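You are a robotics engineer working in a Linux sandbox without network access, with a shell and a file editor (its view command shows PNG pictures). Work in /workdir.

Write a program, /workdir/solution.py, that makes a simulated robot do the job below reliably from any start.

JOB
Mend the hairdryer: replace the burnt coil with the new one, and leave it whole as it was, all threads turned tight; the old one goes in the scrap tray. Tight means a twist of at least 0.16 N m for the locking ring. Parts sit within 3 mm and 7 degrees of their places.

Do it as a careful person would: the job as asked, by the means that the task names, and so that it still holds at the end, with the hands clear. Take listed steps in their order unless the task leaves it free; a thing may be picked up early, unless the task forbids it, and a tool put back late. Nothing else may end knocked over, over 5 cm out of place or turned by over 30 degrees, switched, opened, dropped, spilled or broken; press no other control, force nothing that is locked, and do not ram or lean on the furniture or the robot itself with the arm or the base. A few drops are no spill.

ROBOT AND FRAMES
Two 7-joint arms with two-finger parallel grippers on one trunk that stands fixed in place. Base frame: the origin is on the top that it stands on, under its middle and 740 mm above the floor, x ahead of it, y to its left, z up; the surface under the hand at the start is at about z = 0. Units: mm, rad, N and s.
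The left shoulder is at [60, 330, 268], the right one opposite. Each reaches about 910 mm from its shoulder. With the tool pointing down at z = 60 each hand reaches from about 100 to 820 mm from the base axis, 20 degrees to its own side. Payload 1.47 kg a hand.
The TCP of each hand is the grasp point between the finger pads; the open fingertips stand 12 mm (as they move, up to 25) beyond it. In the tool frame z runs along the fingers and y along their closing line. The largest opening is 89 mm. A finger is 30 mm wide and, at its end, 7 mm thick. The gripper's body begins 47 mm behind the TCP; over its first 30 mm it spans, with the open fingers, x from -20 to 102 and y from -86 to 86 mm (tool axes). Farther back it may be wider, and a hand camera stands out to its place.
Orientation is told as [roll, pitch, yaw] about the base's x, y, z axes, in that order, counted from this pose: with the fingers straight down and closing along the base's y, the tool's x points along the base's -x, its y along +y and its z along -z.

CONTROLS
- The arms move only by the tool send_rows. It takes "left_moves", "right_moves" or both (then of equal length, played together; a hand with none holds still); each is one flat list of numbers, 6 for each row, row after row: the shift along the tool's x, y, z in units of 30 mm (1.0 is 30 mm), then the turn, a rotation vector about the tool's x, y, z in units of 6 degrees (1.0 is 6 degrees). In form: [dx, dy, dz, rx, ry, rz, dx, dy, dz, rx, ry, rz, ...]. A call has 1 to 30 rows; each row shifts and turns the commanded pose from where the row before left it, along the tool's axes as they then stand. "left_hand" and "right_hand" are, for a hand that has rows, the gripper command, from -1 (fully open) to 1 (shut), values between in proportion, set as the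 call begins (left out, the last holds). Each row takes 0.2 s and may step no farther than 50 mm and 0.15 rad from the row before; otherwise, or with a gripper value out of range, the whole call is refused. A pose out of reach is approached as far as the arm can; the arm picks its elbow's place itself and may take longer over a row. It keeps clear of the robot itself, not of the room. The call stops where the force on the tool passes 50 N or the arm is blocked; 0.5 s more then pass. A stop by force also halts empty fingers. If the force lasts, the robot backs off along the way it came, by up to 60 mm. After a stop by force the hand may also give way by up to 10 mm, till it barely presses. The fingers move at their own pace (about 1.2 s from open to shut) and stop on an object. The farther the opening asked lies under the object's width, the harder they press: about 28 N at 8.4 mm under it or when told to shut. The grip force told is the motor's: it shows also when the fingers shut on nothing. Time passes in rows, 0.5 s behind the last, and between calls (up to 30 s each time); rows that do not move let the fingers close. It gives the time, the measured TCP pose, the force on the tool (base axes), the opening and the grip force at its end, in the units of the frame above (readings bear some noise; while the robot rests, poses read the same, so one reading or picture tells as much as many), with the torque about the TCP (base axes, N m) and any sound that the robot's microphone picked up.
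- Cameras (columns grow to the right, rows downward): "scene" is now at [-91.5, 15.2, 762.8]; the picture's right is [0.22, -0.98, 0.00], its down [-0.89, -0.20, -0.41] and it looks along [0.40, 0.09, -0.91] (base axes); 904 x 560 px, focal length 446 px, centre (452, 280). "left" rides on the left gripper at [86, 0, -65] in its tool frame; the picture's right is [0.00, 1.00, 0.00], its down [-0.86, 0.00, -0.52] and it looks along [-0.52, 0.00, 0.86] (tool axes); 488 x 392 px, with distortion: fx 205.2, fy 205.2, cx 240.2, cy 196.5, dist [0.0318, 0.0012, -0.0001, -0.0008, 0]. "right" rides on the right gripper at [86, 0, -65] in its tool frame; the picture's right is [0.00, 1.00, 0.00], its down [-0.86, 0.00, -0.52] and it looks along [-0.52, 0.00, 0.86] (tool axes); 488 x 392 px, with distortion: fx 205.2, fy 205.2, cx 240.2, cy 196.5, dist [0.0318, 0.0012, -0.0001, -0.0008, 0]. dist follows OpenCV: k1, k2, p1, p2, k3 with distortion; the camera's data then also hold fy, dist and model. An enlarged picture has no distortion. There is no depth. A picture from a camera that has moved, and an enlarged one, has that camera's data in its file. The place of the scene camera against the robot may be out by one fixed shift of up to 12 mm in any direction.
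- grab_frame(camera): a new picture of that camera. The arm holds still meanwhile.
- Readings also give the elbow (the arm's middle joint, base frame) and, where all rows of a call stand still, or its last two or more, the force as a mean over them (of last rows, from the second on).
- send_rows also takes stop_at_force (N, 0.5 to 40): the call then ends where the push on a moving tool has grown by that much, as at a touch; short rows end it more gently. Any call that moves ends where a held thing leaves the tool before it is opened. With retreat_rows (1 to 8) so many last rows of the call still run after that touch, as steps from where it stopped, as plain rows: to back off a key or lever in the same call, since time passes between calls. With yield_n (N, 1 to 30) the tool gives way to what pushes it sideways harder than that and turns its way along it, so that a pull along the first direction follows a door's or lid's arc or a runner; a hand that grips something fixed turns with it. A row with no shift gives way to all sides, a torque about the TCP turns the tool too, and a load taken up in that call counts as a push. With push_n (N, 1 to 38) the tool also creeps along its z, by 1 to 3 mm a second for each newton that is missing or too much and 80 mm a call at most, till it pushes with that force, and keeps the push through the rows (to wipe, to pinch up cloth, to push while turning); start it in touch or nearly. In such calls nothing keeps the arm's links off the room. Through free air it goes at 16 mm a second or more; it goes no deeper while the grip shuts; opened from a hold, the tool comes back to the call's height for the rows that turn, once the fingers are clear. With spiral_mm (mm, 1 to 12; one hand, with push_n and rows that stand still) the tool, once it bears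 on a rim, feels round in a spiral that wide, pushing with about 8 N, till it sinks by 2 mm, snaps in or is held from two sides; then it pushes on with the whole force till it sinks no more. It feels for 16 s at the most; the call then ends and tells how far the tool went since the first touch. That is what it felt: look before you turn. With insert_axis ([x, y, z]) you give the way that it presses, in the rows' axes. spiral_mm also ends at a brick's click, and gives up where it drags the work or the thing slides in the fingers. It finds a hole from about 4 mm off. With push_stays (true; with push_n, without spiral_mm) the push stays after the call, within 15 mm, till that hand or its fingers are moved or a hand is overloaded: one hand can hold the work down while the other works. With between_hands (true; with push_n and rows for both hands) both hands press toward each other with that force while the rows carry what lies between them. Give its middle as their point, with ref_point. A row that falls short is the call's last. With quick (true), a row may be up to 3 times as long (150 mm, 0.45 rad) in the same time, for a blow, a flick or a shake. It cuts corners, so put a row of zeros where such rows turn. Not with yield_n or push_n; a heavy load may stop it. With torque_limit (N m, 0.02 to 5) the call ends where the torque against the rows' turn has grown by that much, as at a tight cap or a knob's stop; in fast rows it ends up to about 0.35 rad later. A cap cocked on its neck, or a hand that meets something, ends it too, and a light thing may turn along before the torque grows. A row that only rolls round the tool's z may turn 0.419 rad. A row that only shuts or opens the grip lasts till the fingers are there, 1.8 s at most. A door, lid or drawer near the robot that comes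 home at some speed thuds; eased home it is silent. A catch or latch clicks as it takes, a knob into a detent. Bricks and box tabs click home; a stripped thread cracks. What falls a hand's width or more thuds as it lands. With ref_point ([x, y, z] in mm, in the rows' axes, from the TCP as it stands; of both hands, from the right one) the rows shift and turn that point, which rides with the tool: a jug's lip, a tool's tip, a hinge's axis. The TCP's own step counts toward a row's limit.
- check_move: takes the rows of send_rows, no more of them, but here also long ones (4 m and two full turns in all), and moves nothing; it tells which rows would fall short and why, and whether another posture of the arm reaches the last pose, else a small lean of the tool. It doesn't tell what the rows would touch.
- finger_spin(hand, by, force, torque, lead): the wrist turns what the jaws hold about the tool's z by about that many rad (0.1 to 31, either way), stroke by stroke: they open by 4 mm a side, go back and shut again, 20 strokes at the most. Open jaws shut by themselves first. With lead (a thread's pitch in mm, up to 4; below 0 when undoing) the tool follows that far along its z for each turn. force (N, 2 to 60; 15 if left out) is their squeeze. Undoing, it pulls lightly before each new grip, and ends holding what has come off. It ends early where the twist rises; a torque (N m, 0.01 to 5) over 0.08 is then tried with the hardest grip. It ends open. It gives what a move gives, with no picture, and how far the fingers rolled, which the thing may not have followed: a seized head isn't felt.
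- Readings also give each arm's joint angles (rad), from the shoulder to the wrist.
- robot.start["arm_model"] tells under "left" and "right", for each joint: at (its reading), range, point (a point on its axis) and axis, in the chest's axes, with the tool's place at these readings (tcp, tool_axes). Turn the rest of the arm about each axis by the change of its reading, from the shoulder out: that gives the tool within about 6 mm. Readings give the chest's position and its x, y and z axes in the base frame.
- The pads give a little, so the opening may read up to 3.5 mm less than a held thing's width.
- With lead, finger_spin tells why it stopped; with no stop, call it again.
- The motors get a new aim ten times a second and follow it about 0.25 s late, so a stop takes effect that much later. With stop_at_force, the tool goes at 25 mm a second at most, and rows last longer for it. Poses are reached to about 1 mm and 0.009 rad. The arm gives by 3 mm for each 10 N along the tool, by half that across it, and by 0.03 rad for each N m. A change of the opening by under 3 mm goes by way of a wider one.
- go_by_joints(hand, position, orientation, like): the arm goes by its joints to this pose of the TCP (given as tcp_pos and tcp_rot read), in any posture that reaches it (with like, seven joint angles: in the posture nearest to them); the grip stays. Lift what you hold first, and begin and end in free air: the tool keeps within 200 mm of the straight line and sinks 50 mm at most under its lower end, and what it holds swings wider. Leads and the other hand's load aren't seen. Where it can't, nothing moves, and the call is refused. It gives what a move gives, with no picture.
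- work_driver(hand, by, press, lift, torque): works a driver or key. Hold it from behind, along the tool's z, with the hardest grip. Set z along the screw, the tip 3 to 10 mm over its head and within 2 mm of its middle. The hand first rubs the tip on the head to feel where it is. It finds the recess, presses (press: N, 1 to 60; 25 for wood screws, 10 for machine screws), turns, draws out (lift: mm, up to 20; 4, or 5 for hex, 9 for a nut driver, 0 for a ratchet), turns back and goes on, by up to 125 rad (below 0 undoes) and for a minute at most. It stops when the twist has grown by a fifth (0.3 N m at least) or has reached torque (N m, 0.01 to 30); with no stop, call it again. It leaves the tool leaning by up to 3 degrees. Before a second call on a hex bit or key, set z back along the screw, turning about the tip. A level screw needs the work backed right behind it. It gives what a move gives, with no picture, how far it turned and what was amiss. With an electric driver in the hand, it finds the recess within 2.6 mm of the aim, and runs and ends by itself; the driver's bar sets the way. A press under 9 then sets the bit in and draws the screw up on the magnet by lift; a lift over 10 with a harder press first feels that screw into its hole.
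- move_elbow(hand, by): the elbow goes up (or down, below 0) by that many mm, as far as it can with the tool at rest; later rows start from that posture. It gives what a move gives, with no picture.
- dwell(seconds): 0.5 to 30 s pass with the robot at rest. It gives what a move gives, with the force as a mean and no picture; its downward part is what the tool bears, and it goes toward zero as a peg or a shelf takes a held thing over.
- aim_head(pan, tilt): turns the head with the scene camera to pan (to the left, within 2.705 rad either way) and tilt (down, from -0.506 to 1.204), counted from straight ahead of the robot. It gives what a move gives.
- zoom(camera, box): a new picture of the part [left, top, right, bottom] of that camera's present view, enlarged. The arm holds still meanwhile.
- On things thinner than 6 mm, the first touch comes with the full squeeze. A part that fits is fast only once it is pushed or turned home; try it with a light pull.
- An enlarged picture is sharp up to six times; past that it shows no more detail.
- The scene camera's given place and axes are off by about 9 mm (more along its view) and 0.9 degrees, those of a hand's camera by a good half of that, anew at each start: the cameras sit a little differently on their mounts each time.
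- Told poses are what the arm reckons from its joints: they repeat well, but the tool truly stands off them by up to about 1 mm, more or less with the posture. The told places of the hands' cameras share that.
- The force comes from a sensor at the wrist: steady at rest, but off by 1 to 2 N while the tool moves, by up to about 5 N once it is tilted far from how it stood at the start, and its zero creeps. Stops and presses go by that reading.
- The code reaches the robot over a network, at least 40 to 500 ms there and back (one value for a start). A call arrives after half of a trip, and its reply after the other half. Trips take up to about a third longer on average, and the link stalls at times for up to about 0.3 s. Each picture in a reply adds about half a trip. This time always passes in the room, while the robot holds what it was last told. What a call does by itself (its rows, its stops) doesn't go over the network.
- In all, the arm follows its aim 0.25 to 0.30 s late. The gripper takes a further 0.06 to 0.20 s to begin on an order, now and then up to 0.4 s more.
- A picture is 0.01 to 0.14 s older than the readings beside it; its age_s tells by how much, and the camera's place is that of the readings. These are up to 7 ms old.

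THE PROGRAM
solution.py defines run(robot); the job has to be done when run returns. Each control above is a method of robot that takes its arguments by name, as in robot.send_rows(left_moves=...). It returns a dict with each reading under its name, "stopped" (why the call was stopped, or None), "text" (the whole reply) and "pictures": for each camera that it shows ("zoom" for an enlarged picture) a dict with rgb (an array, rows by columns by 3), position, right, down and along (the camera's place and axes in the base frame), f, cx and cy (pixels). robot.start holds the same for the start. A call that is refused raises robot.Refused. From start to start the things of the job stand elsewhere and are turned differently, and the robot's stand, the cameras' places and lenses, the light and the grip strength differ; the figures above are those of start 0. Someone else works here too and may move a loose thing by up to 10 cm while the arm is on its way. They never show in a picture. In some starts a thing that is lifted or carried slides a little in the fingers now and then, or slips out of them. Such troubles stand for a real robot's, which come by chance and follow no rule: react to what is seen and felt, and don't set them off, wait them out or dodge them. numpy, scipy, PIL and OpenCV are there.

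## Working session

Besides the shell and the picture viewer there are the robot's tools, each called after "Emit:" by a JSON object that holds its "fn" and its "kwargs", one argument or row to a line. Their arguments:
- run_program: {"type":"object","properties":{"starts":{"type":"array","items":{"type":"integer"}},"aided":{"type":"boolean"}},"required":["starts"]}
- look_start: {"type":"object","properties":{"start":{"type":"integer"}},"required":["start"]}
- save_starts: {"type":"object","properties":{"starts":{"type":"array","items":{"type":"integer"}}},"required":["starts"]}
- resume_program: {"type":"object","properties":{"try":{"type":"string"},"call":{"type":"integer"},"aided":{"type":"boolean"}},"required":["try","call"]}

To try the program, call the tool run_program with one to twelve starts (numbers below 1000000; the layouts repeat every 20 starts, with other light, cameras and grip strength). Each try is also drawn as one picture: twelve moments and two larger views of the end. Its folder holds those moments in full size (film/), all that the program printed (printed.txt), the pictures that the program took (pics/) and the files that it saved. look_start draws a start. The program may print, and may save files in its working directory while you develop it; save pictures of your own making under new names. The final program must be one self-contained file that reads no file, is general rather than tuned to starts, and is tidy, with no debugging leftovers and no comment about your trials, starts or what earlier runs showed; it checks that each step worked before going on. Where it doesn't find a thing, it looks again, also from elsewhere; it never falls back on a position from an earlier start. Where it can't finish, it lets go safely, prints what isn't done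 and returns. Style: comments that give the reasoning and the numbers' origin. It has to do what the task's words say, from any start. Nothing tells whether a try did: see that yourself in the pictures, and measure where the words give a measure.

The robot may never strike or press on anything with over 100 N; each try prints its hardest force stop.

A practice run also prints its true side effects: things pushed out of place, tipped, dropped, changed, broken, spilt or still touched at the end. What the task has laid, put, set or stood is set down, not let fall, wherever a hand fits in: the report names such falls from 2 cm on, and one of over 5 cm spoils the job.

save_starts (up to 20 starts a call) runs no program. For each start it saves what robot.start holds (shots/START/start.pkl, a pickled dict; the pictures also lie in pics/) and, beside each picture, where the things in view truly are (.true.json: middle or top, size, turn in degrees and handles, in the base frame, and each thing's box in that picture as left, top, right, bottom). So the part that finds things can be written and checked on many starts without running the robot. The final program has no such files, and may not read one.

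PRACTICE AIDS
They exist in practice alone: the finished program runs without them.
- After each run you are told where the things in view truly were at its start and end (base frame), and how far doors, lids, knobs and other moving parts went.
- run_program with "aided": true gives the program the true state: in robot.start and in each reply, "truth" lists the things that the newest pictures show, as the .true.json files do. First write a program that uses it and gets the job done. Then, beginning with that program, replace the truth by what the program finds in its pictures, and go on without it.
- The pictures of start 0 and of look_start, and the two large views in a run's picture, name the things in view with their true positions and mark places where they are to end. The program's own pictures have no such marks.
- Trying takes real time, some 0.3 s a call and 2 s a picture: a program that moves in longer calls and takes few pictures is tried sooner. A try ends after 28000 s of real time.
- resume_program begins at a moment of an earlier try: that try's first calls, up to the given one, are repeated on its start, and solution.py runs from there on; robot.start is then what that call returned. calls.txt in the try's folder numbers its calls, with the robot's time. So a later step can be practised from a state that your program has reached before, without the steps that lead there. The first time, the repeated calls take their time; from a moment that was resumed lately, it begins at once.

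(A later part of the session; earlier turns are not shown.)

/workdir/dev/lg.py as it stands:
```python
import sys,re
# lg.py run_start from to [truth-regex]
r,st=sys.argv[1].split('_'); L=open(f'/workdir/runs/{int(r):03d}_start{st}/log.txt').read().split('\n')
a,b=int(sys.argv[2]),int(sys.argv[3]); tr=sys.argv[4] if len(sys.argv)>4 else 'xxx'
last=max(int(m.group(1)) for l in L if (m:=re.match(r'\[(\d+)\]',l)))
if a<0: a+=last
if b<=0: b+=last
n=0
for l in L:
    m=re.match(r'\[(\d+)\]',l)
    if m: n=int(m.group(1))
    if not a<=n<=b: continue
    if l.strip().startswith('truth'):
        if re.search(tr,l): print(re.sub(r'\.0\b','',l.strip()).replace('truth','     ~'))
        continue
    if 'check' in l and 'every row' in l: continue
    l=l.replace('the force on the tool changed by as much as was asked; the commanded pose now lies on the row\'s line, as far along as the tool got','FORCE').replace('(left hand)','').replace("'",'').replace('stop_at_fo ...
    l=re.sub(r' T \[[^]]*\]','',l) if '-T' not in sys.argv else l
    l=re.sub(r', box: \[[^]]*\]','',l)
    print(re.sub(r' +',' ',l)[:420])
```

```bash
cd /workdir && python3 dev/lg.py 43_64 1 215 | grep -v "scan_for\|match other" | cut -c1-230 | head -230
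```

```text
[1] n=0 {pan: 0.22, tilt: 1.15} t=308.2 [348.9 173.1 177.4] [ -0.1 0.4 142.3] F [-0.2, -0.4, 0.1] gap 36.5 23.3 
[2] grab_frame picture {scene}
[4] find/hover/go n=3 t=309.5 [349.4 172.9 176.2] [ 0. -0.1 151.4] F [-0.3, -0.4, 0.2] gap 36.5 23.3 
[5] zoom find/look_for/zoom {left}
 match DISC 0.27 [341.31 175.18 130. ] 0
[7] find/hover/go n=1 t=310.4 [349.4 172.9 176.3] [ 0. -0.1 151.4] F [-0.4, -0.4, 0.1] gap 36.5 23.0 
[8] zoom find/look_for/zoom {left}
 match MOUTH 0.17 [357.81 167.58 104. ] 0
[10] find/hover/go n=3 t=311.7 [348.8 173. 221.5] [ 0. -0.1 151.4] F [0.0, -0.4, 0.0] gap 36.5 23.2 
[11] zoom find/look_for/zoom {left}
 match DISC 0.52 [284.76 91.31 81. ] 0
[13] find/hover/go n=1 t=312.7 [348.9 173. 221.2] [ 0. -0.1 151.4] F [0.0, -0.4, 0.1] gap 36.5 22.8 
[14] zoom find/look_for/zoom {left}
 match MOUTH 0.46 [332.57 179.37 55. ] 0
[15] zoom find/look_for_toppled/zoom {left}
 match SHIELD_SIDE 0.92 [333.32 282.2 19.5 ] 93
[17] look_for_toppled/hover/go n=6 t=315.1 [333.7 282.3 194.7] [ -0.1 -0.2 170.2] F [-0.4, -0.3, -0.1] gap 36.5 23.1 
[18] recover/find/look_for_toppled n=0 {seconds: 2} t=317.7 [333.8 282.1 195. ] [ -0.1 -0.1 170.2] F [-0.3, -0.4, 0.1] gap 36.5 23.5 
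[19] zoom find/look_for_toppled/zoom {left}
 match SHIELD_SIDE 0.93 [332.38 281.12 19.5 ] 93
[20] zoom look_for_toppled/look_for/zoom {left}
 match MOUTH 0.33 [372.24 276.74 55. ] 0
[22] find/hover/go n=5 t=320.1 [348.3 172.4 169.6] [ 0. -0.1 151.3] F [-0.5, -0.2, 0.0] gap 36.5 23.2 
[23] zoom find/look_for/zoom {left}
 match DISC 0.73 [242.22 78.27 30. ] 0
[24] zoom find/look_for_toppled/zoom {left}
 match MOTOR_SIDE 0.73 [279.74 144.63 19.5 ] 135
[26] find/hover/go n=6 t=322.8 [288.9 299.5 169.8] [ 0. -0.2 172.1] F [-0.2, 0.0, 0.0] gap 36.5 23.5 
[27] zoom find/look_for/zoom {left}
 match DISC 0.59 [402.28 272.06 30. ] 0
[28] zoom find/look_for_toppled/zoom {left}
 match MOTOR_SIDE 0.69 [182.81 357.27 19.5 ] 267
[30] head_looks/travel/go n=14 t=327.0 [370.1 400.3 350.4] [ -0.1 0. -134.9] F [-0.3, -0.5, 0.3] gap 36.5 23.1 
[31] find/places/head_looks n=0 {pan: 0.22, tilt: 1.15} t=328.1 [369.8 400.1 350.1] [ -0.1 0. -134.9] F [-0.4, -0.5, 0.2] gap 36.5 22.7 
[32] grab_frame places/head_looks/picture {scene}
 match DISC 0.34 [80.36 12.68 30. ] 0
 match MOTOR_SIDE 0.64 [-8.59 28.84 19.5 ] 273
 match DISC 0.57 [263.21 82.43 30. ] 0
 match MOTOR_SIDE 0.80 [257.47 190.63 19.5 ] 279
 match DISC 0.51 [438.92 52.92 30. ] 0
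 match MOTOR_SIDE 0.74 [617.74 85.02 19.5 ] 291
 match DISC 0.43 [-10.66 314.05 30. ] 0
 match MOTOR_SIDE 0.64 [ -5.79 287.77 19.5 ] 210
 match DISC 0.40 [317.16 262.61 30. ] 0
 match MOTOR_SIDE 0.68 [304.21 272.65 19.5 ] 3
 match DISC 0.32 [414.8 253.36 30. ] 0
 match MOTOR_SIDE 0.55 [404. 237.78 19.5 ] 93
 match DISC 0.40 [168.04 -39.83 30. ] 0
 match MOTOR_SIDE 0.68 [177.8 -34.43 19.5 ] 219
 match DISC 0.45 [ 382.09 -147.81 30. ] 0
 match MOTOR_SIDE 0.63 [ 416.59 -149.36 19.5 ] 300
 match DISC 0.55 [632.51 -32.1 30. ] 0
 match MOTOR_SIDE 0.70 [513.38 -77.82 19.5 ] 288
 match DISC 0.33 [128.53 549.93 30. ] 0
 match MOTOR_SIDE 0.71 [125.4 568.03 19.5 ] 132
 match DISC 0.35 [377.13 478.42 30. ] 0
 match MOTOR_SIDE 0.59 [212.03 529.51 19.5 ] 15
 match DISC 0.22 [643.86 655.29 30. ] 0
 match MOTOR_SIDE 0.34 [411.01 490.21 19.5 ] 327
[46] find/hover/go n=19 t=341.7 [257.3 190.7 170.2] [ -0.1 0. 144.9] F [-0.1, -0.3, 0.0] gap 36.5 23.9 
[47] zoom find/look_for/zoom {left}
 match DISC 0.56 [351.07 167.61 30. ] 0
[48] zoom find/look_for_toppled/zoom {left}
 match MOTOR_SIDE 0.77 [335.73 246.42 19.5 ] 288
[50] find/hover/go n=15 t=346.2 [125.4 567.6 169.4] [ -0.1 0.1 174.8] F [-0.5, -0.4, 0.2] gap 36.5 23.5 
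[51] zoom find/look_for/zoom {left}
 match DISC 0.47 [ 21.52 530.66 30. ] 0
[52] zoom find/look_for_toppled/zoom {left}
 match MOTOR_SIDE 0.71 [ 8.84 506.91 19.5 ] 93
[53] check hover/go/can_follow left hand would fall short: row 22 (row 22: the arm is stretched; short by 35.0 mm and 0.017 rad; another posture of the arm reaches the last pose)
[55] find/hover/go n=30 t=353.7 [604.8 234.3 200.1] [ -0.1 0. 147.9] F [-0.5, -0.4, -0.3] gap 36.5 22.8 
[56] find/hover/go n=18 t=358.0 [ 558.4 -117.6 171.3] [ 0. 0.3 138.1] F [-0.1, 0.1, 0.4] gap 36.5 23.4 
[57] zoom find/look_for/zoom {left}
 match DISC 0.64 [426.95 -23.4 30. ] 0
[58] zoom find/look_for_toppled/zoom {left}
 match MOTOR_SIDE 0.69 [503.68 -12.04 19.5 ] 234
[60] find/hover/go n=5 t=360.4 [ 452.3 -197.5 171. ] [ 0. 0. 126.6] F [-0.4, 0.0, 0.1] gap 36.5 23.6 
[61] zoom find/look_for/zoom {left}
 match DISC 0.71 [341.97 -77.91 30. ] 0
[62] zoom find/look_for_toppled/zoom {left}
 match MOTOR_SIDE 0.72 [ 327.94 -151.05 19.5 ] 48
[63] check travel/go/can_follow left hand would fall short: row 4, 5, 6 (row 4: the arm is stretched; short by 7.0 mm and 0.0 rad; another posture of the arm reaches the last pose)
[65] head_looks/travel/go n=21 t=366.1 [420.4 120.4 389.4] [ 0.1 -0.1 149.9] F [-0.2, 0.1, -0.2] gap 36.5 22.8 
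[66] find/places/head_looks n=0 {pan: 0.65, tilt: 1.15} t=367.4 [420.7 120.3 389.9] [ 0.1 0. 149.9] F [-0.3, -0.1, 0.2] gap 36.5 23.2 
[67] grab_frame places/head_looks/picture {scene}
 match DISC 0.35 [81.93 14.33 30. ] 0
 match MOTOR_SIDE 0.64 [86.64 9.78 19.5 ] 183
 match DISC 0.56 [263.52 85.9 30. ] 0
 match MOTOR_SIDE 0.76 [352.41 139.84 19.5 ] 309
 match DISC 0.49 [420.13 37.48 30. ] 0
 match MOTOR_SIDE 0.76 [619.72 85.89 19.5 ] 291
 match DISC 0.44 [-10.58 318.07 30. ] 0
 match MOTOR_SIDE 0.64 [124.68 308.15 19.5 ] 339
 match DISC 0.45 [344.44 216.31 30. ] 0
 match MOTOR_SIDE 0.69 [304.55 275.93 19.5 ] 3
 match DISC 0.35 [426.84 233.61 30. ] 0
 match MOTOR_SIDE 0.55 [410.78 241.79 19.5 ] 114
 match DISC 0.38 [168.04 -36.21 30. ] 0
 match MOTOR_SIDE 0.68 [177.44 -30.21 19.5 ] 219
 match DISC 0.45 [ 382.11 -143.41 30. ] 0
 match MOTOR_SIDE 0.62 [ 417.21 -145.2 19.5 ] 300
 match DISC 0.56 [636.44 -35.29 30. ] 0
 match MOTOR_SIDE 0.66 [ 616.87 -208.07 19.5 ] 294
 match DISC 0.29 [131.51 615.57 30. ] 0
 match MOTOR_SIDE 0.64 [ 35.29 601.81 19.5 ] 144
 match DISC 0.36 [375.28 468.88 30. ] 0
 match MOTOR_SIDE 0.57 [236.5 487.99 19.5 ] 339
 match DISC 0.13 [418.71 472.01 30. ] 0
 match MOTOR_SIDE 0.34 [412.87 493.3 19.5 ] 312
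[80] check hover/go/can_follow left hand would fall short: row 7, 8, 9, 10, 11, 12 (row 7: the arm is stretched; short by 18.0 mm and 0.017 rad; no clear posture reaches the last pose from he
[81] check hover/go/can_follow left hand would fall short: row 16, 17, 18 (row 16: the arm is stretched; short by 29.0 mm and 0.017 rad; no clear posture reaches the last pose from here; it d
[82] check hover/go/can_follow left hand would fall short: row 16, 17, 18, 19, 20, 21 (row 16: the arm is stretched; short by 4.0 mm and 0.0 rad; no clear posture reaches the last pose from h
[83] check hover/go/can_follow left hand would fall short: row 15, 16 (row 15: the arm is stretched; short by 38.0 mm and 0.017 rad; no clear posture reaches the last pose from here; it does 
[84] check hover/go/can_follow left hand would fall short: row 7, 8, 9, 10, 11, 12 (row 7: the arm is stretched; short by 18.0 mm and 0.017 rad; no clear posture reaches the last pose from he
[85] check hover/go/can_follow left hand would fall short: row 13, 17, 18 (row 13: the arm is stretched; short by 17.0 mm and 0.017 rad; no clear posture reaches the last pose from here; it d
[86] check hover/go/can_follow left hand would fall short: row 16, 17, 18, 19, 20, 21 (row 16: the arm is stretched; short by 5.0 mm and 0.0 rad; no clear posture reaches the last pose from h
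[87] check hover/go/can_follow left hand would fall short: row 15, 16 (row 15: the arm is stretched; short by 48.0 mm and 0.017 rad; no clear posture reaches the last pose from here; it does 
[88] check hover/go/can_follow left hand would fall short: row 7, 8, 9, 10, 11, 12 (row 7: the arm is stretched; short by 18.0 mm and 0.035 rad; no clear posture reaches the last pose from he
[89] check hover/go/can_follow left hand would fall short: row 16, 17, 18 (row 16: the arm is stretched; short by 18.0 mm and 0.035 rad; no clear posture reaches the last pose from here; it d
[90] check hover/go/can_follow left hand would fall short: row 16, 17, 18, 19, 20, 21 (row 16: the arm is stretched; short by 4.0 mm and 0.0 rad; no clear posture reaches the last pose from h
[91] check hover/go/can_follow left hand would fall short: row 15, 16 (row 15: the arm is stretched; short by 38.0 mm and 0.035 rad; no clear posture reaches the last pose from here; it does 
[92] check hover/go/can_follow left hand would fall short: row 7, 8, 9, 10, 11, 12 (row 7: the arm is stretched; short by 18.0 mm and 0.052 rad; no clear posture reaches the last pose from he
[93] check hover/go/can_follow left hand would fall short: row 13, 16, 17, 18 (row 13: the arm is stretched; short by 19.0 mm and 0.052 rad; no clear posture reaches the last pose from here; 
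[94] check hover/go/can_follow left hand would fall short: row 16, 17, 18, 19, 20, 21 (row 16: the arm is stretched; short by 5.0 mm and 0.0 rad; no clear posture reaches the last pose from h
[95] check hover/go/can_follow left hand would fall short: row 15, 16 (row 15: the arm is stretched; short by 54.0 mm and 0.052 rad; no clear posture reaches the last pose from here; it does 
[96] check hover/go/can_follow left hand would fall short: row 8, 9, 10, 11, 12, 13 (row 8: the arm is stretched; short by 30.0 mm and 0.122 rad; no clear posture reaches the last pose from h
[97] check hover/go/can_follow left hand would fall short: row 17, 18, 19, 20 (row 17: the arm is stretched; short by 11.0 mm and 0.017 rad; no clear posture reaches the last pose from here; 
[98] check hover/go/can_follow left hand would fall short: row 16, 17, 18, 19, 20, 21 (row 16: the arm is stretched; short by 4.0 mm and 0.0 rad; no clear posture reaches the last pose from h
[99] check hover/go/can_follow left hand would fall short: row 15, 16 (row 15: the arm is stretched; short by 47.0 mm and 0.07 rad; no clear posture reaches the last pose from here; it does w
[100] check hover/go/can_follow left hand would fall short: row 9, 10, 11, 12, 13, 14, 15 (row 9: the arm is stretched; short by 24.0 mm and 0.105 rad; no clear posture reaches the last pose f
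[101] check hover/go/can_follow left hand would fall short: row 16, 19, 20, 21, 22 (row 16: the arm is stretched; short by 11.0 mm and 0.035 rad; no clear posture reaches the last pose from he
[102] check hover/go/can_follow left hand would fall short: row 9, 10, 11, 12, 13, 14, 15, 16 (row 9: the arm is stretched; short by 5.0 mm and 0.0 rad; no clear posture reaches the last pose 
[103] check hover/go/can_follow left hand would fall short: row 15, 16, 17 (row 15: the arm is stretched; short by 13.0 mm and 0.017 rad; no clear posture reaches the last pose from here; it d
[104] check hover/go/can_follow left hand would fall short: row 10, 11, 12, 13, 14, 15, 16, 17, 18 (row 10: the arm is stretched; short by 7.0 mm and 0.035 rad; no clear posture reaches the la
[105] check hover/go/can_follow left hand would fall short: row 20, 21, 22, 23, 24 (row 20: the arm is stretched; short by 19.0 mm and 0.035 rad; no clear posture reaches the last pose from he
[106] check hover/go/can_follow left hand would fall short: row 9, 10, 11, 12, 13, 14, 15, 16 (row 9: the arm is stretched; short by 4.0 mm and 0.0 rad; no clear posture reaches the last pose 
[107] check hover/go/can_follow left hand would fall short: row 16, 17 (row 16: the arm is stretched; short by 55.0 mm and 0.122 rad; no clear posture reaches the last pose from here; it does 
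[108] check hover/go/can_follow left hand would fall short: row 7, 8, 9, 10, 11, 12, 13 (row 7: the arm is stretched; short by 34.0 mm and 0.017 rad; no clear posture reaches the last pose fro
[109] check hover/go/can_follow left hand would fall short: row 16, 17, 18, 19 (row 16: the arm is stretched; short by 37.0 mm and 0.017 rad; no clear posture reaches the last pose from here)
[110] check hover/go/can_follow left hand would fall short: row 9, 10, 11, 12, 13, 14, 15, 16 (row 9: the arm is stretched; short by 69.0 mm and 0.0 rad; no clear posture reaches the last pose
[111] check hover/go/can_follow left hand would fall short: row 16, 17, 18 (row 16: the arm is stretched; short by 33.0 mm and 0.0 rad; no clear posture reaches the last pose from here)
[112] check hover/go/can_follow left hand would fall short: row 7, 8, 9, 10, 11, 12, 13 (row 7: the arm is stretched; short by 27.0 mm and 0.035 rad; no clear posture reaches the last pose fro
[113] check hover/go/can_follow left hand would fall short: row 13, 17, 18, 19 (row 13: the arm is stretched; short by 37.0 mm and 0.035 rad; no clear posture reaches the last pose from here)
[114] check hover/go/can_follow left hand would fall short: row 9, 10, 11, 12, 13, 14, 15, 16 (row 9: the arm is stretched; short by 61.0 mm and 0.035 rad; no clear posture reaches the last po
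[115] check hover/go/can_follow left hand would fall short: row 15, 16, 17 (row 15: the arm is stretched; short by 32.0 mm and 0.017 rad; no clear posture reaches the last pose from here)
[116] check hover/go/can_follow left hand would fall short: row 7, 8, 9, 10, 11, 12, 13, 14 (row 7: the arm is stretched; short by 10.0 mm and 0.017 rad; no clear posture reaches the last pose
[117] check hover/go/can_follow left hand would fall short: row 17, 18, 19, 20 (row 17: the arm is stretched; short by 31.0 mm and 0.07 rad; no clear posture reaches the last pose from here)
[118] check hover/go/can_follow left hand would fall short: row 9, 10, 11, 12, 13, 14, 15, 16 (row 9: the arm is stretched; short by 47.0 mm and 0.052 rad; no clear posture reaches the last po
[119] check hover/go/can_follow left hand would fall short: row 14, 15, 16 (row 14: the arm is stretched; short by 18.0 mm and 0.017 rad; no clear posture reaches the last pose from here)
[120] check hover/go/can_follow left hand would fall short: row 6, 7, 8, 9, 10, 11 (row 6: the arm is stretched; short by 10.0 mm and 0.017 rad; no clear posture reaches the last pose from her
[121] check hover/go/can_follow left hand would fall short: row 14, 15, 16, 17, 18, 19 (row 14: the arm is stretched; short by 18.0 mm and 0.052 rad; no clear posture reaches the last pose fro
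[122] check hover/go/can_follow left hand would fall short: row 9, 10, 11, 12, 13, 14, 15, 16 (row 9: the arm is stretched; short by 34.0 mm and 0.035 rad; no clear posture reaches the last po
[123] check hover/go/can_follow left hand would fall short: row 15, 16, 17 (row 15: the arm is stretched; short by 40.0 mm and 0.017 rad; no clear posture reaches the last pose from here)
[124] check hover/go/can_follow left hand would fall short: row 7, 8, 9, 10, 11, 12, 13 (row 7: the arm is stretched; short by 8.0 mm and 0.035 rad; no clear posture reaches the last pose from
[125] check hover/go/can_follow left hand would fall short: row 17, 18, 19 (row 17: the arm is stretched; short by 26.0 mm and 0.087 rad; no clear posture reaches the last pose from here)
[126] check hover/go/can_follow left hand would fall short: row 16, 17, 18, 19, 20, 21 (row 16: the arm is stretched; short by 12.0 mm and 0.017 rad; no clear posture reaches the last pose fro
[127] check hover/go/can_follow left hand would fall short: row 15, 16 (row 15: the arm is stretched; short by 49.0 mm and 0.07 rad; no clear posture reaches the last pose from here)
[128] check hover/go/can_follow left hand would fall short: row 9, 10, 11, 12, 13, 14, 15 (row 9: the arm is stretched; short by 6.0 mm and 0.035 rad; no clear posture reaches the last pose fr
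[129] check hover/go/can_follow left hand would fall short: row 17, 20, 21 (row 17: the arm is stretched; short by 13.0 mm and 0.07 rad; no clear posture reaches the last pose from here; it do
[130] check hover/go/can_follow left hand would fall short: row 10, 11, 12, 13, 14, 15, 16 (row 10: the arm is stretched; short by 51.0 mm and 0.105 rad; no clear posture reaches the last pose
[131] check hover/go/can_follow left hand would fall short: row 16, 17 (row 16: the arm is stretched; short by 47.0 mm and 0.087 rad; no clear posture reaches the last pose from here; it does 
[132] check hover/go/can_follow left hand would fall short: row 11, 12, 13, 14, 15, 16, 17, 18 (row 11: the arm is stretched; short by 10.0 mm and 0.052 rad; no clear posture reaches the last 
[133] check hover/go/can_follow left hand would fall short: row 23, 24 (row 23: the arm is stretched; short by 22.0 mm and 0.122 rad; no clear posture reaches the last pose from here; it does 
[134] check hover/go/can_follow left hand would fall short: row 10, 11, 12, 13, 14, 15, 16 (row 10: the arm is stretched; short by 41.0 mm and 0.105 rad; no clear posture reaches the last pose
[135] check hover/go/can_follow left hand would fall short: row 16, 17 (row 16: the arm is stretched; short by 17.0 mm and 0.017 rad; no clear posture reaches the last pose from here; it does 
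[136] check hover/go/can_follow left hand would fall short: row 7, 8, 9, 10, 11, 12, 13, 14, 15 (row 7: the arm is stretched; short by 32.0 mm and 0.017 rad; no clear posture reaches the last 
[137] check hover/go/can_follow left hand would fall short: row 13, 14, 15, 16, 17, 18, 19, 20, 21 (row 13: the arm is stretched; short by 23.0 mm and 0.0 rad; no clear posture reaches the las
[138] check hover/go/can_follow left hand would fall short: row 9, 10, 11, 12, 13, 14, 15, 16, 17 (row 9: the arm is stretched; short by 66.0 mm and 0.0 rad; no clear posture reaches the last 
[139] check hover/go/can_follow left hand would fall short: row 16, 17, 18, 19 (row 16: the arm is stretched; short by 30.0 mm and 0.0 rad; no clear posture reaches the last pose from here)
[140] check hover/go/can_follow left hand would fall short: row 7, 8, 9, 10, 11, 12, 13, 14 (row 7: the arm is stretched; short by 35.0 mm and 0.035 rad; no clear posture reaches the last pose
[141] check hover/go/can_follow left hand would fall short: row 12, 13, 17, 18, 19, 20 (row 12: the arm is stretched; short by 11.0 mm and 0.017 rad; no clear posture reaches the last pose fro
[142] check hover/go/can_follow left hand would fall short: row 9, 10, 11, 12, 13, 14, 15, 16, 17 (row 9: the arm is stretched; short by 52.0 mm and 0.017 rad; no clear posture reaches the las
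[143] check hover/go/can_follow left hand would fall short: row 15, 16, 17, 18 (row 15: the arm is stretched; short by 19.0 mm and 0.0 rad; no clear posture reaches the last pose from here)
[144] check hover/go/can_follow left hand would fall short: row 7, 8, 9, 10, 11, 12, 13, 14, 15 (row 7: the arm is stretched; short by 20.0 mm and 0.035 rad; no clear posture reaches the last 
[145] check hover/go/can_follow left hand would fall short: row 16, 17, 18, 19, 20, 21 (row 16: the arm is stretched; short by 18.0 mm and 0.035 rad; no clear posture reaches the last pose fro
[146] check hover/go/can_follow left hand would fall short: row 8, 9, 10, 11, 12, 13, 14, 15, 16 (row 8: the arm is stretched; short by 22.0 mm and 0.017 rad; no clear posture reaches the last
[147] check hover/go/can_follow left hand would fall short: row 15, 16, 17 (row 15: the arm is stretched; short by 61.0 mm and 0.052 rad; no clear posture reaches the last pose from here)
[148] check hover/go/can_follow left hand would fall short: row 6, 7, 8, 9, 10, 11 (row 6: the arm is stretched; short by 19.0 mm and 0.052 rad; no clear posture reaches the last pose from her
[149] check hover/go/can_follow left hand would fall short: row 13, 14, 15, 16, 18, 19 (row 13: the arm is stretched; short by 22.0 mm and 0.052 rad; no clear posture reaches the last pose fro
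[150] check hover/go/can_follow left hand would fall short: row 10, 11, 12, 13, 14, 15, 16, 17 (row 10: the arm is stretched; short by 61.0 mm and 0.07 rad; no clear posture reaches the last p
[151] check hover/go/can_follow left hand would fall short: row 14, 15, 16, 17 (row 14: the arm is stretched; short by 9.0 mm and 0.0 rad; no clear posture reaches the last pose from here)
[152] check hover/go/can_follow left hand would fall short: row 8, 9, 10, 11, 12, 13, 14 (row 8: the arm is stretched; short by 33.0 mm and 0.122 rad; no clear posture reaches the last pose fr
[153] check hover/go/can_follow left hand would fall short: row 17, 18, 19, 20 (row 17: the arm is stretched; short by 16.0 mm and 0.052 rad; no clear posture reaches the last pose from here)
[154] check hover/go/can_follow left hand would fall short: row 16, 17, 18, 19, 20, 21 (row 16: the arm is stretched; short by 23.0 mm and 0.035 rad; no clear posture reaches the last pose fro
[155] check hover/go/can_follow left hand would fall short: row 16, 17 (row 16: the arm is stretched; short by 64.0 mm and 0.105 rad; no clear posture reaches the last pose from here)
[156] check hover/go/can_follow left hand would fall short: row 12, 13, 14, 15, 16, 17, 18 (row 12: the arm is stretched; short by 14.0 mm and 0.087 rad; no clear posture reaches the last pose
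[157] check hover/go/can_follow left hand would fall short: row 25 (row 25: the arm is stretched; short by 19.0 mm and 0.105 rad; no clear posture reaches the last pose from here; it does with
[158] check hover/go/can_follow left hand would fall short: row 18, 19, 20, 21 (row 18: the arm is stretched; short by 13.0 mm and 0.035 rad; no clear posture reaches the last pose from here; 
[159] check hover/go/can_follow left hand would fall short: row 16 (row 16: the arm is stretched; short by 15.0 mm and 0.035 rad; no clear posture reaches the last pose from here; it does with
[161] find/hover/go n=30 t=387.2 [ 35.5 601.5 292.9] [ -0.2 -0.1 155.1] F [-0.1, -0.1, 0.3] gap 36.5 23.0 
[162] find/hover/go n=5 t=388.8 [ 35.8 600.9 170.6] [ 0. 0. 155.1] F [-0.3, -0.5, 0.2] gap 36.5 23.3 
[163] zoom find/look_for/zoom {left}
 match DISC 0.45 [-34.27 702.28 30. ] 0
[164] zoom find/look_for_toppled/zoom {left}
 match MOTOR_SIDE 0.68 [-50.28 687.35 19.5 ] 252
[166] find/hover/go n=30 t=396.2 [ 86.8 9.8 172.2] [ 0. 0. 134.9] F [-0.2, -0.3, 0.4] gap 36.5 23.2 
[167] zoom find/look_for/zoom {left}
 match DISC 0.46 [ 98.99 -90.7 30. ] 0
[168] zoom find/look_for_toppled/zoom {left}
 match MOTOR_SIDE 0.72 [ 156.13 -100.11 19.5 ] 57
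[169] check hover/go/can_follow left hand would fall short: row 12, 13, 14, 15, 16, 17 (row 12: the arm would meet the other arm; short by 28.0 mm and 0.0 rad; another posture of the arm reach
[170] check hover/go/can_follow left hand would fall short: row 11, 12 (row 11: the arm would meet the other arm; short by 9.0 mm and 0.0 rad; another posture of the arm reaches the last pose)
[172] find/hover/go n=24 t=402.5 [ 453.7 -192.9 170.9] [ 0.1 0.2 126.8] F [0.0, -0.5, 0.2] gap 36.5 23.3 
[173] zoom find/look_for/zoom {left}
 match DISC 0.70 [343.66 -74.66 30. ] 0
[174] zoom find/look_for_toppled/zoom {left}
 match MOTOR_SIDE 0.71 [ 328.84 -147.34 19.5 ] 48
[175] check travel/go/can_follow left hand would fall short: row 5 (row 5: the arm is stretched; short by 34.0 mm and 0.0 rad; another posture of the arm reaches the last pose)
[177] head_looks/travel/go n=30 t=410.1 [368.8 399.9 192.8] [ -0.2 -0.1 -134.8] F [-0.2, -0.2, 0.0] gap 36.0 23.5 
[178] head_looks/travel/go n=7 t=412.1 [369.3 399.5 350.1] [ 0. 0.1 -134.9] F [0.1, -0.4, 0.0] gap 36.0 23.2 
[179] find/places/head_looks n=0 {pan: -0.25, tilt: 1.15} t=413.7 [369.2 399.7 349.7] [ 0. 0.1 -134.9] F [-0.1, -0.4, 0.0] gap 36.0 23.2 
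[180] grab_frame places/head_looks/picture {scene}
 match DISC 0.35 [79.01 13.89 30. ] 0
 match MOTOR_SIDE 0.64 [84.1 9.39 19.5 ] 183
 match DISC 0.58 [261.21 79.3 30. ] 0
 match MOTOR_SIDE 0.78 [256.46 186.01 19.5 ] 132
 match DISC 0.43 [571.57 119.54 30. ] 0
 match MOTOR_SIDE 0.72 [616.12 84.31 19.5 ] 288
 match DISC 0.41 [-12.61 310.45 30. ] 0
 match MOTOR_SIDE 0.64 [118.37 284.47 19.5 ] 321
 match DISC 0.40 [315.08 259.15 30. ] 0
 match MOTOR_SIDE 0.66 [302.03 267.43 19.5 ] 3
 match DISC 0.32 [430.84 229.51 30. ] 0
 match MOTOR_SIDE 0.56 [404. 233.68 19.5 ] 96
 match DISC 0.40 [ 93.81 -95.42 30. ] 0
 match MOTOR_SIDE 0.68 [ -8.99 -29.13 19.5 ] 93
 match DISC 0.46 [ 379.82 -152.06 30. ] 0
 match MOTOR_SIDE 0.65 [ 413.34 -153.69 19.5 ] 300
 match DISC 0.51 [630.21 -27.51 30. ] 0
 match MOTOR_SIDE 0.72 [512.59 -73.95 19.5 ] 285
```

View /workdir/runs/043_start64/film.png

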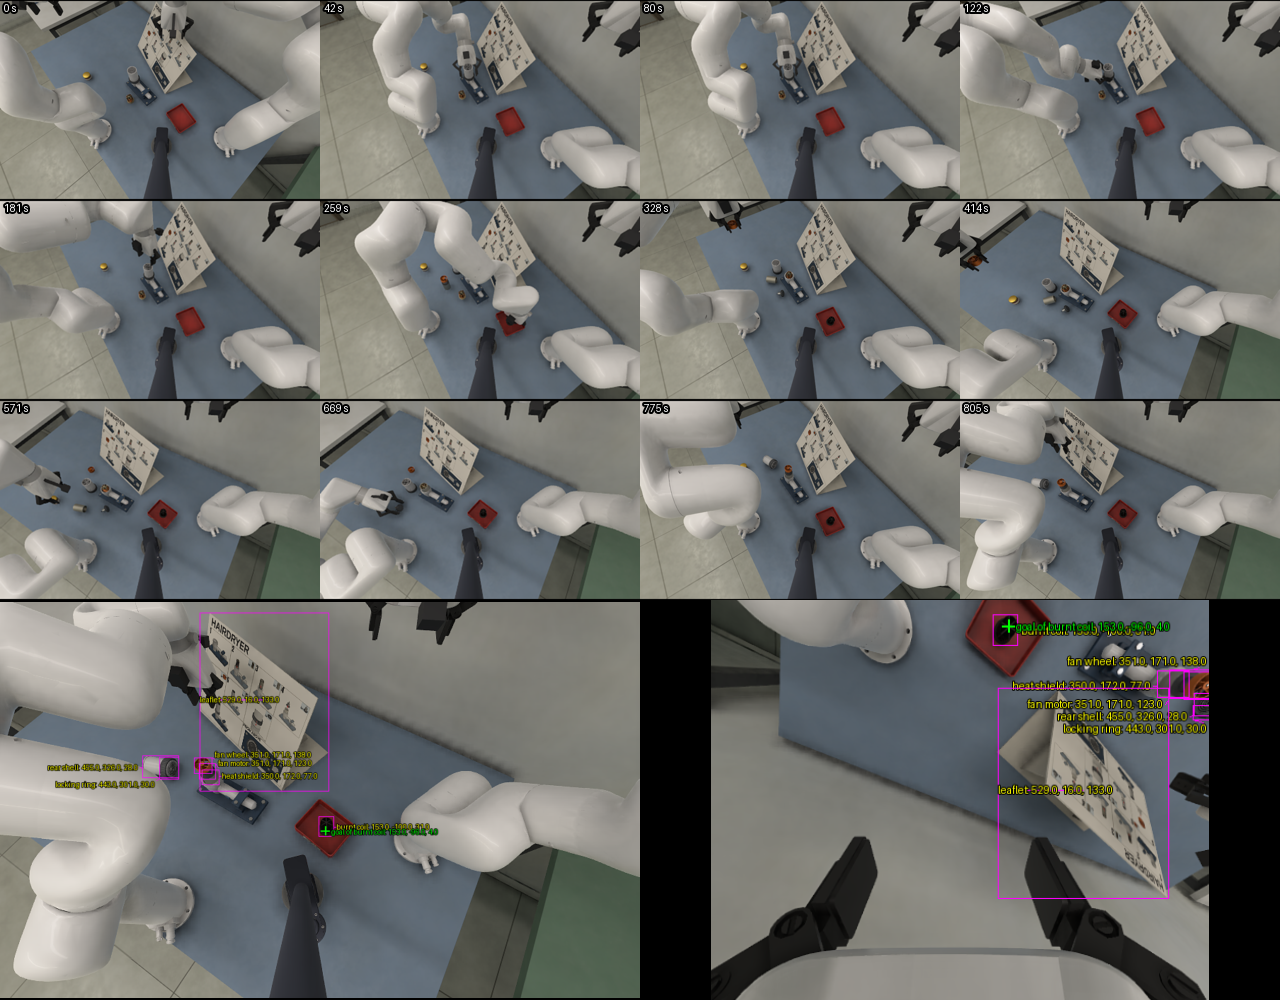

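```bash
cd /workdir && python3 dev/lg.py 43_64 192 345 | grep -v "scan_for\|match other\|check " | sed 's/ F \[[^]]*\]//' | cut -c1-170 | head -190
```

```text
 match DISC 0.11 [415.14 462.3 30. ] 0
 match MOTOR_SIDE 0.31 [407.16 492.06 19.5 ] 363
[194] find/hover/go n=19 t=427.9 [256.7 186.2 170.5] [ 0.2 0.1 144. ] gap 36.0 22.5 
[195] zoom find/look_for/zoom {left}
 match DISC 0.57 [350.63 168.53 30. ] 0
[196] zoom find/look_for_toppled/zoom {left}
 match MOTOR_SIDE 0.84 [258.6 191.99 19.5 ] 279
[198] look_for_toppled/hover/go n=2 t=429.7 [258.8 191.5 170.4] [ 0.2 0.1 144.9] gap 36.0 22.8 
[199] recover/find/look_for_toppled n=0 {seconds: 2} t=432.3 [258.9 191.4 170.5] [ 0.2 0.1 144.9] gap 36.0 22.9 
[200] zoom find/look_for_toppled/zoom {left}
 match MOTOR_SIDE 0.83 [258.19 192.21 19.5 ] 279
[201] zoom look_for_toppled/look_for/zoom {left}
 match DISC 0.36 [253.71 187.03 30. ] 0
[203] recover/hover/go n=13 t=436.4 [548.9 266.9 104.9] [ 0. 0. 172.7] gap 36.0 22.5 
[204] recover/lower_and_open n=27 {saf: 4} t=442.4 [549. 266.5 24.9] [ 0. 0. 172.7] gap 36.0 22.9 
[205] recover/lower_and_open/set_gap n=1 {g: -0.35} t=443.6 [548.8 266.5 24.8] [ 0. 0. 172.7] gap 60.0 0.1 
[206] recover/lower_and_open n=5 t=445.1 [548.7 265.5 95.5] [ 0. 0. 172.7] gap 60.0 0.1 
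TEST found [(heat shield, [332.0, 281.0, 0.0], True), (motor, [258.0, 192.0, 0.0], True), (fan, [549.0, 266.0, 0.0], False)]
[208] find/hover/go n=11 t=448.0 [332.2 281.5 194.9] [ -0.1 0.2 169.7] gap 60.0 0.1 
[209] zoom find/look_for/zoom {left}
 match MOUTH 0.36 [347.93 165.62 55. ] 0
[210] zoom find/look_for_toppled/zoom {left}
 match SHIELD_SIDE 0.93 [332.26 281.04 19.5 ] 93
[211] zoom look_for_toppled/look_for/zoom {left}
 match MOUTH 0.33 [372.11 276.52 55. ] 0
[213] line_up_toppled/approach/go n=18 t=453.0 [329.7 321.7 76.6] [ 0.1 48. 92.8] gap 60.0 0.0 
[215] fit/line_up_toppled/set_gap n=1 {g: -0.28} t=454.4 [329.6 321.7 76.6] [ 0.1 47.9 92.8] gap 57.1 0.1 
[216] fit/take n=1 t=455.1 [329.9 316.1 71.7] [ 0.2 47.9 93.2] gap 57.1 0.0 
[217] fit/take n=13 {saf: 5} t=458.3 [332.8 269.4 30. ] [ 0.1 47.9 93.2] gap 57.1 0.1 
[218] fit/take/set_gap n=1 {g: 0.33} t=459.9 [333. 270.4 30. ] [ 0.1 47.9 93.2] gap 40.8 23.1 
[220] fit/take n=9 {saf: 12} t=462.3 [332.7 270.4 74.3] [ 0.1 47.9 93.2] gap 40.8 22.5 
[222] put/approach/go n=11 t=465.2 [302.6 347.2 77.4] [ 0. 48.2 124.1] gap 40.8 22.4 
[224] fit/put/lower n=18 {saf: 4} t=469.5 [303.6 347.4 29.9] [ 0. 48.1 124.1] gap 40.8 22.7 STOP stopped in row 18 : FORCE 
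[225] fit/put/set_gap n=1 {g: -0.46} t=470.9 [303.6 347.4 29.9] [ 0. 48.1 124.1] gap 64.8 0.1 
[226] fit/put n=7 t=472.8 [302.7 346. 101.5] [ -0.1 0.1 123.6] gap 64.8 0.1 
[228] find/hover/go n=7 t=474.9 [302.8 346.6 195.1] [ -0.2 -0.3 143.8] gap 64.8 0.1 
[229] zoom find/look_for/zoom {left}
 match MOUTH 0.41 [400.87 282.24 55. ] 0
[230] zoom find/look_for_toppled/zoom {left}
 match SHIELD_SIDE 0.93 [293.79 355.23 19.5 ] 123
[232] look_for_toppled/hover/go n=2 t=476.6 [293.6 355. 195.1] [ -0.2 -0.2 146.4] gap 64.8 0.0 
[233] fit/find/look_for_toppled n=0 {seconds: 2} t=479.1 [293.7 355. 195.1] [ -0.2 -0.2 146.4] gap 64.8 0.1 
[234] zoom find/look_for_toppled/zoom {left}
 match SHIELD_SIDE 0.93 [293.8 354.79 19.5 ] 123
[235] zoom look_for_toppled/look_for/zoom {left}
 match MOUTH 0.33 [324.44 319.6 55. ] 0
[237] line_up_toppled/approach/go n=27 t=485.8 [328. 301.4 76.2] [ 0. 48. -57.1] gap 64.8 0.1 
[239] fit/line_up_toppled/set_gap n=1 {g: -0.28} t=486.8 [327.9 301.3 76.2] [ 0. 47.9 -57.1] gap 56.9 0.1 
[240] fit/take n=1 t=487.6 [325.2 307.1 71.1] [ -0.1 47.9 -57.1] gap 56.9 0.1 
[241] fit/take n=13 {saf: 5} t=490.8 [299.3 346. 29.5] [ 0. 48. -57.1] gap 56.9 0.0 
[242] fit/take/set_gap n=1 {g: 0.33} t=492.1 [299.9 345.6 29.7] [ 0. 47.9 -57.1] gap 29.5 0.1 
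[243] fit/take/set_gap n=1 {g: -0.28} t=493.3 [299.9 345.6 29.7] [ 0. 47.9 -57.1] gap 56.9 0.1 
[244] fit/take n=5 t=494.9 [324.6 306.1 71.7] [ 0. 47.9 -57.1] gap 56.9 0.1 
PRINT Once more: the jaws did not get hold of the heat shield.
[246] find/hover/go n=26 t=500.7 [350.2 173.6 191.6] [ 0.1 0.2 151.4] gap 56.9 0.1 
[247] zoom find/look_for/zoom {left}
 match HUB 0.23 [341.04 167.24 145. ] 0
[249] find/hover/go n=1 t=501.6 [350. 173.4 191.1] [ 0. 0.2 151.5] gap 56.9 0.1 
[250] zoom find/look_for/zoom {left}
 match DISC 0.20 [343.88 176.06 130. ] 0
[252] find/hover/go n=1 t=502.5 [349.7 173.1 191.1] [ 0.1 -0.3 151.5] gap 56.9 0.0 
[253] zoom find/look_for/zoom {left}
 match MOUTH 0.23 [357.81 168.73 104. ] 0
[255] find/hover/go n=8 t=504.8 [324.1 306.5 236.2] [ -0.2 0.2 175.1] gap 56.9 0.0 
[256] zoom find/look_for/zoom {left}
 match HUB 0.23 [296.04 237.34 96. ] 0
[258] find/hover/go n=1 t=505.7 [324.3 306.2 236.3] [ -0.2 0.2 175.1] gap 56.9 0.1 
[259] zoom find/look_for/zoom {left}
 match DISC 0.46 [363.97 206.14 81. ] 0
[261] find/hover/go n=1 t=506.7 [324.8 307.5 236.4] [ 0.2 -0.4 175.1] gap 56.9 0.1 
[262] zoom find/look_for/zoom {left}
 match MOUTH 0.30 [440.39 304.62 55. ] 0
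[263] zoom find/look_for_toppled/zoom {left}
 match SHIELD_SIDE 0.60 [410.51 262.6 19.5 ] 90
[265] find/hover/go n=3 t=508.6 [293.7 354.8 235.9] [ -0.1 0.1 -174.1] gap 56.9 0.1 
[266] zoom find/look_for/zoom {left}
 match HUB 0.24 [286.37 253.05 96. ] 0
[268] find/hover/go n=1 t=509.5 [293.8 354.5 235.8] [ -0.1 0. -174.1] gap 56.9 0.1 
[269] zoom find/look_for/zoom {left}
 match DISC 0.46 [383.07 452.02 81. ] 0
[271] find/hover/go n=1 t=510.4 [293.8 354.5 235.9] [ -0.1 0. -174.1] gap 56.9 0.1 
[272] zoom find/look_for/zoom {left}
 match MOUTH 0.35 [371.72 434.88 55. ] 0
[273] zoom find/look_for_toppled/zoom {left}
 match SHIELD_SIDE 0.92 [326.17 432.62 19.5 ] 0
[275] look_for_toppled/hover/go n=5 t=512.7 [326.1 433.1 195.1] [ -0.1 -0.2 -158.6] gap 56.9 0.1 
[276] recover/find/look_for_toppled n=0 {seconds: 2} t=515.3 [325.9 432.7 195.1] [ -0.1 -0.1 -158.7] gap 56.9 0.0 
[277] zoom find/look_for_toppled/zoom {left}
 match SHIELD_SIDE 0.94 [325.09 432.46 19.5 ] 0
[278] zoom look_for_toppled/look_for/zoom {left}
 match MOUTH 0.34 [374. 444.12 55. ] 0
[280] find/hover/go n=5 t=517.5 [324.7 306.3 185.1] [ 0. -0.2 175. ] gap 56.4 0.0 
[281] zoom find/look_for/zoom {left}
 match HUB 0.39 [417.26 263.56 45. ] 0
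[283] look_again/hover/go n=5 t=519.3 [417.7 264. 135.6] [ 0. 0.2 169.7] gap 56.9 0.1 
[284] zoom look_again/look_for/zoom {left}
 match HUB 0.11 [420.93 266.26 45. ] 0
[286] find/hover/go n=6 t=521.2 [325.1 307.1 184.7] [ 0.2 0.1 175. ] gap 56.9 0.0 
[287] zoom find/look_for/zoom {left}
 match DISC 0.57 [417.68 259.88 30. ] 0
[288] zoom find/look_for_toppled/zoom {left}
 match MOTOR_SIDE 0.69 [206.2 395.38 19.5 ] 252
[290] find/hover/go n=3 t=523.2 [293.5 355. 184.6] [ 0.3 0.1 -173.9] gap 56.9 0.1 
[291] zoom find/look_for/zoom {left}
 match HUB 0.27 [357.85 240.53 45. ] 0
[293] find/hover/go n=1 t=524.2 [293.5 354.6 184.8] [ 0.2 0.1 -174. ] gap 56.9 0.1 
[294] zoom find/look_for/zoom {left}
 match DISC 0.45 [305.38 436.2 30. ] 0
[295] zoom find/look_for_toppled/zoom {left}
 match MOTOR_SIDE 0.69 [416.59 305.15 19.5 ] 288
[297] find/hover/go n=7 t=527.0 [257.6 191.9 183.8] [ -0.4 -0.2 144.8] gap 56.9 0.0 
[298] zoom find/look_for/zoom {left}
 match HUB 0.34 [290.75 83.22 45. ] 0
[300] find/hover/go n=1 t=527.9 [258.1 192.1 185.3] [ 0.2 0.1 145.4] gap 56.9 0.2 
[301] zoom find/look_for/zoom {left}
 match DISC 0.49 [350.29 167.02 30. ] 0
[302] zoom find/look_for_toppled/zoom {left}
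 match MOTOR_SIDE 0.84 [258.58 191.89 19.5 ] 279
[303] zoom look_for_toppled/look_for/zoom {left}
 match DISC 0.36 [249.32 212.04 30. ] 0
[305] find/hover/go n=6 t=530.7 [325.4 307.7 155.1] [ -0.1 0. 175. ] gap 56.9 0.0 
[306] zoom find/look_for/zoom {left}
 match HUB 0.34 [355.42 221.93 15. ] 0
[308] find/hover/go n=3 t=532.0 [293.8 354.4 154.8] [ -0.1 -0.2 -174.2] gap 56.9 0.0 
[309] zoom find/look_for/zoom {left}
 match HUB 0.17 [197.08 413.16 15. ] 0
[311] find/hover/go n=7 t=534.2 [258.5 192.2 155.2] [ -0.4 0. 145.2] gap 56.9 0.1 
[312] zoom find/look_for/zoom {left}
 match HUB 0.26 [246.42 112.11 15. ] 0
[314] find/hover/go n=11 t=537.3 [548.7 266.6 154.5] [ 0.3 -0.2 172.5] gap 56.9 0.0 
[315] zoom find/look_for/zoom {left}
 match HUB 0.68 [554.25 265.14 15. ] 0
[317] look_again/hover/go n=3 t=538.8 [554.2 265.4 104.2] [ -0.2 0.1 172.4] gap 56.4 0.0 
[318] zoom look_again/look_for/zoom {left}
 match HUB 0.81 [553.77 265.31 15. ] 0
[320] find/hover/go n=14 t=542.3 [324.4 431.8 195.2] [ 0.1 0.2 -158.8] gap 56.9 0.1 
[321] zoom find/look_for/zoom {left}
 match MOUTH 0.35 [374.15 443.77 55. ] 0
[322] zoom find/look_for_toppled/zoom {left}
 match SHIELD_SIDE 0.94 [325.31 432.19 19.5 ] 0
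[323] zoom look_for_toppled/look_for/zoom {left}
 match MOUTH 0.35 [374.23 443.82 55. ] 0
[325] line_up_toppled/approach/go n=7 t=545.1 [313.3 432.4 99.9] [ 0.1 -0.2 -179.7] gap 56.9 0.0 
[327] fit/line_up_toppled/set_gap n=1 {g: -0.28} t=545.9 [313.6 431.9 100. ] [ 0. 0. -179.7] gap 56.9 0.1 
[328] fit/take n=1 t=546.6 [314. 432.4 92. ] [ 0. -0.1 -179.7] gap 56.4 0.2 
[329] fit/take n=13 {saf: 5} t=549.8 [314.5 432.3 29.5] [ 0. -0.1 179.8] gap 56.4 0.1 
[330] fit/take/set_gap n=1 {g: 0.33} t=551.2 [314.5 432.3 29.5] [ 0. -0.1 179.8] gap 40.3 23.5 
[331] fit/take n=9 {saf: 12} t=553.5 [314.3 432.1 74.7] [ 0. -0.1 179.8] gap 40.3 22.9 
[333] put/approach/go n=30 t=560.2 [304.2 351.2 94.4] [-0.2 0. 71.7] gap 40.3 23.0 
[334] put/approach/go n=3 t=561.4 [302.9 346.7 78.3] [ 0.1 -0.1 64. ] gap 40.3 23.3 
[336] fit/put/lower n=18 {saf: 4} t=565.9 [303. 346.6 29.5] [ 0. 0. 64.1] gap 40.3 22.9 STOP stopped in row 18 : FORCE 
[337] fit/put/set_gap n=1 {g: -0.46} t=567.2 [303. 346.6 29.5] [ 0. 0. 64.1] gap 65.3 0.1 
[338] fit/put n=5 t=568.8 [302.1 346.8 101.6] [-0.1 -0.1 64.1] gap 65.3 0.0 
[340] find/hover/go n=4 t=570.2 [302.1 347.4 194.3] [-0.1 -0.1 63.6] gap 65.3 0.0 
[341] zoom find/look_for/zoom {left}
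 match MOUTH 0.38 [361.2 424.89 55. ] 0
[342] zoom find/look_for_toppled/zoom {left}
 match SHIELD_SIDE 0.93 [296.99 336.39 19.5 ] 63
[344] look_for_toppled/hover/go n=7 t=572.9 [297. 336.7 194.6] [ 0.1 -0.1 101.6] gap 65.3 0.0 
[345] fit/find/look_for_toppled n=0 {seconds: 2} t=575.5 [297. 336.6 194.5] [ 0.2 -0.1 101.5] gap 65.3 0.1 
```

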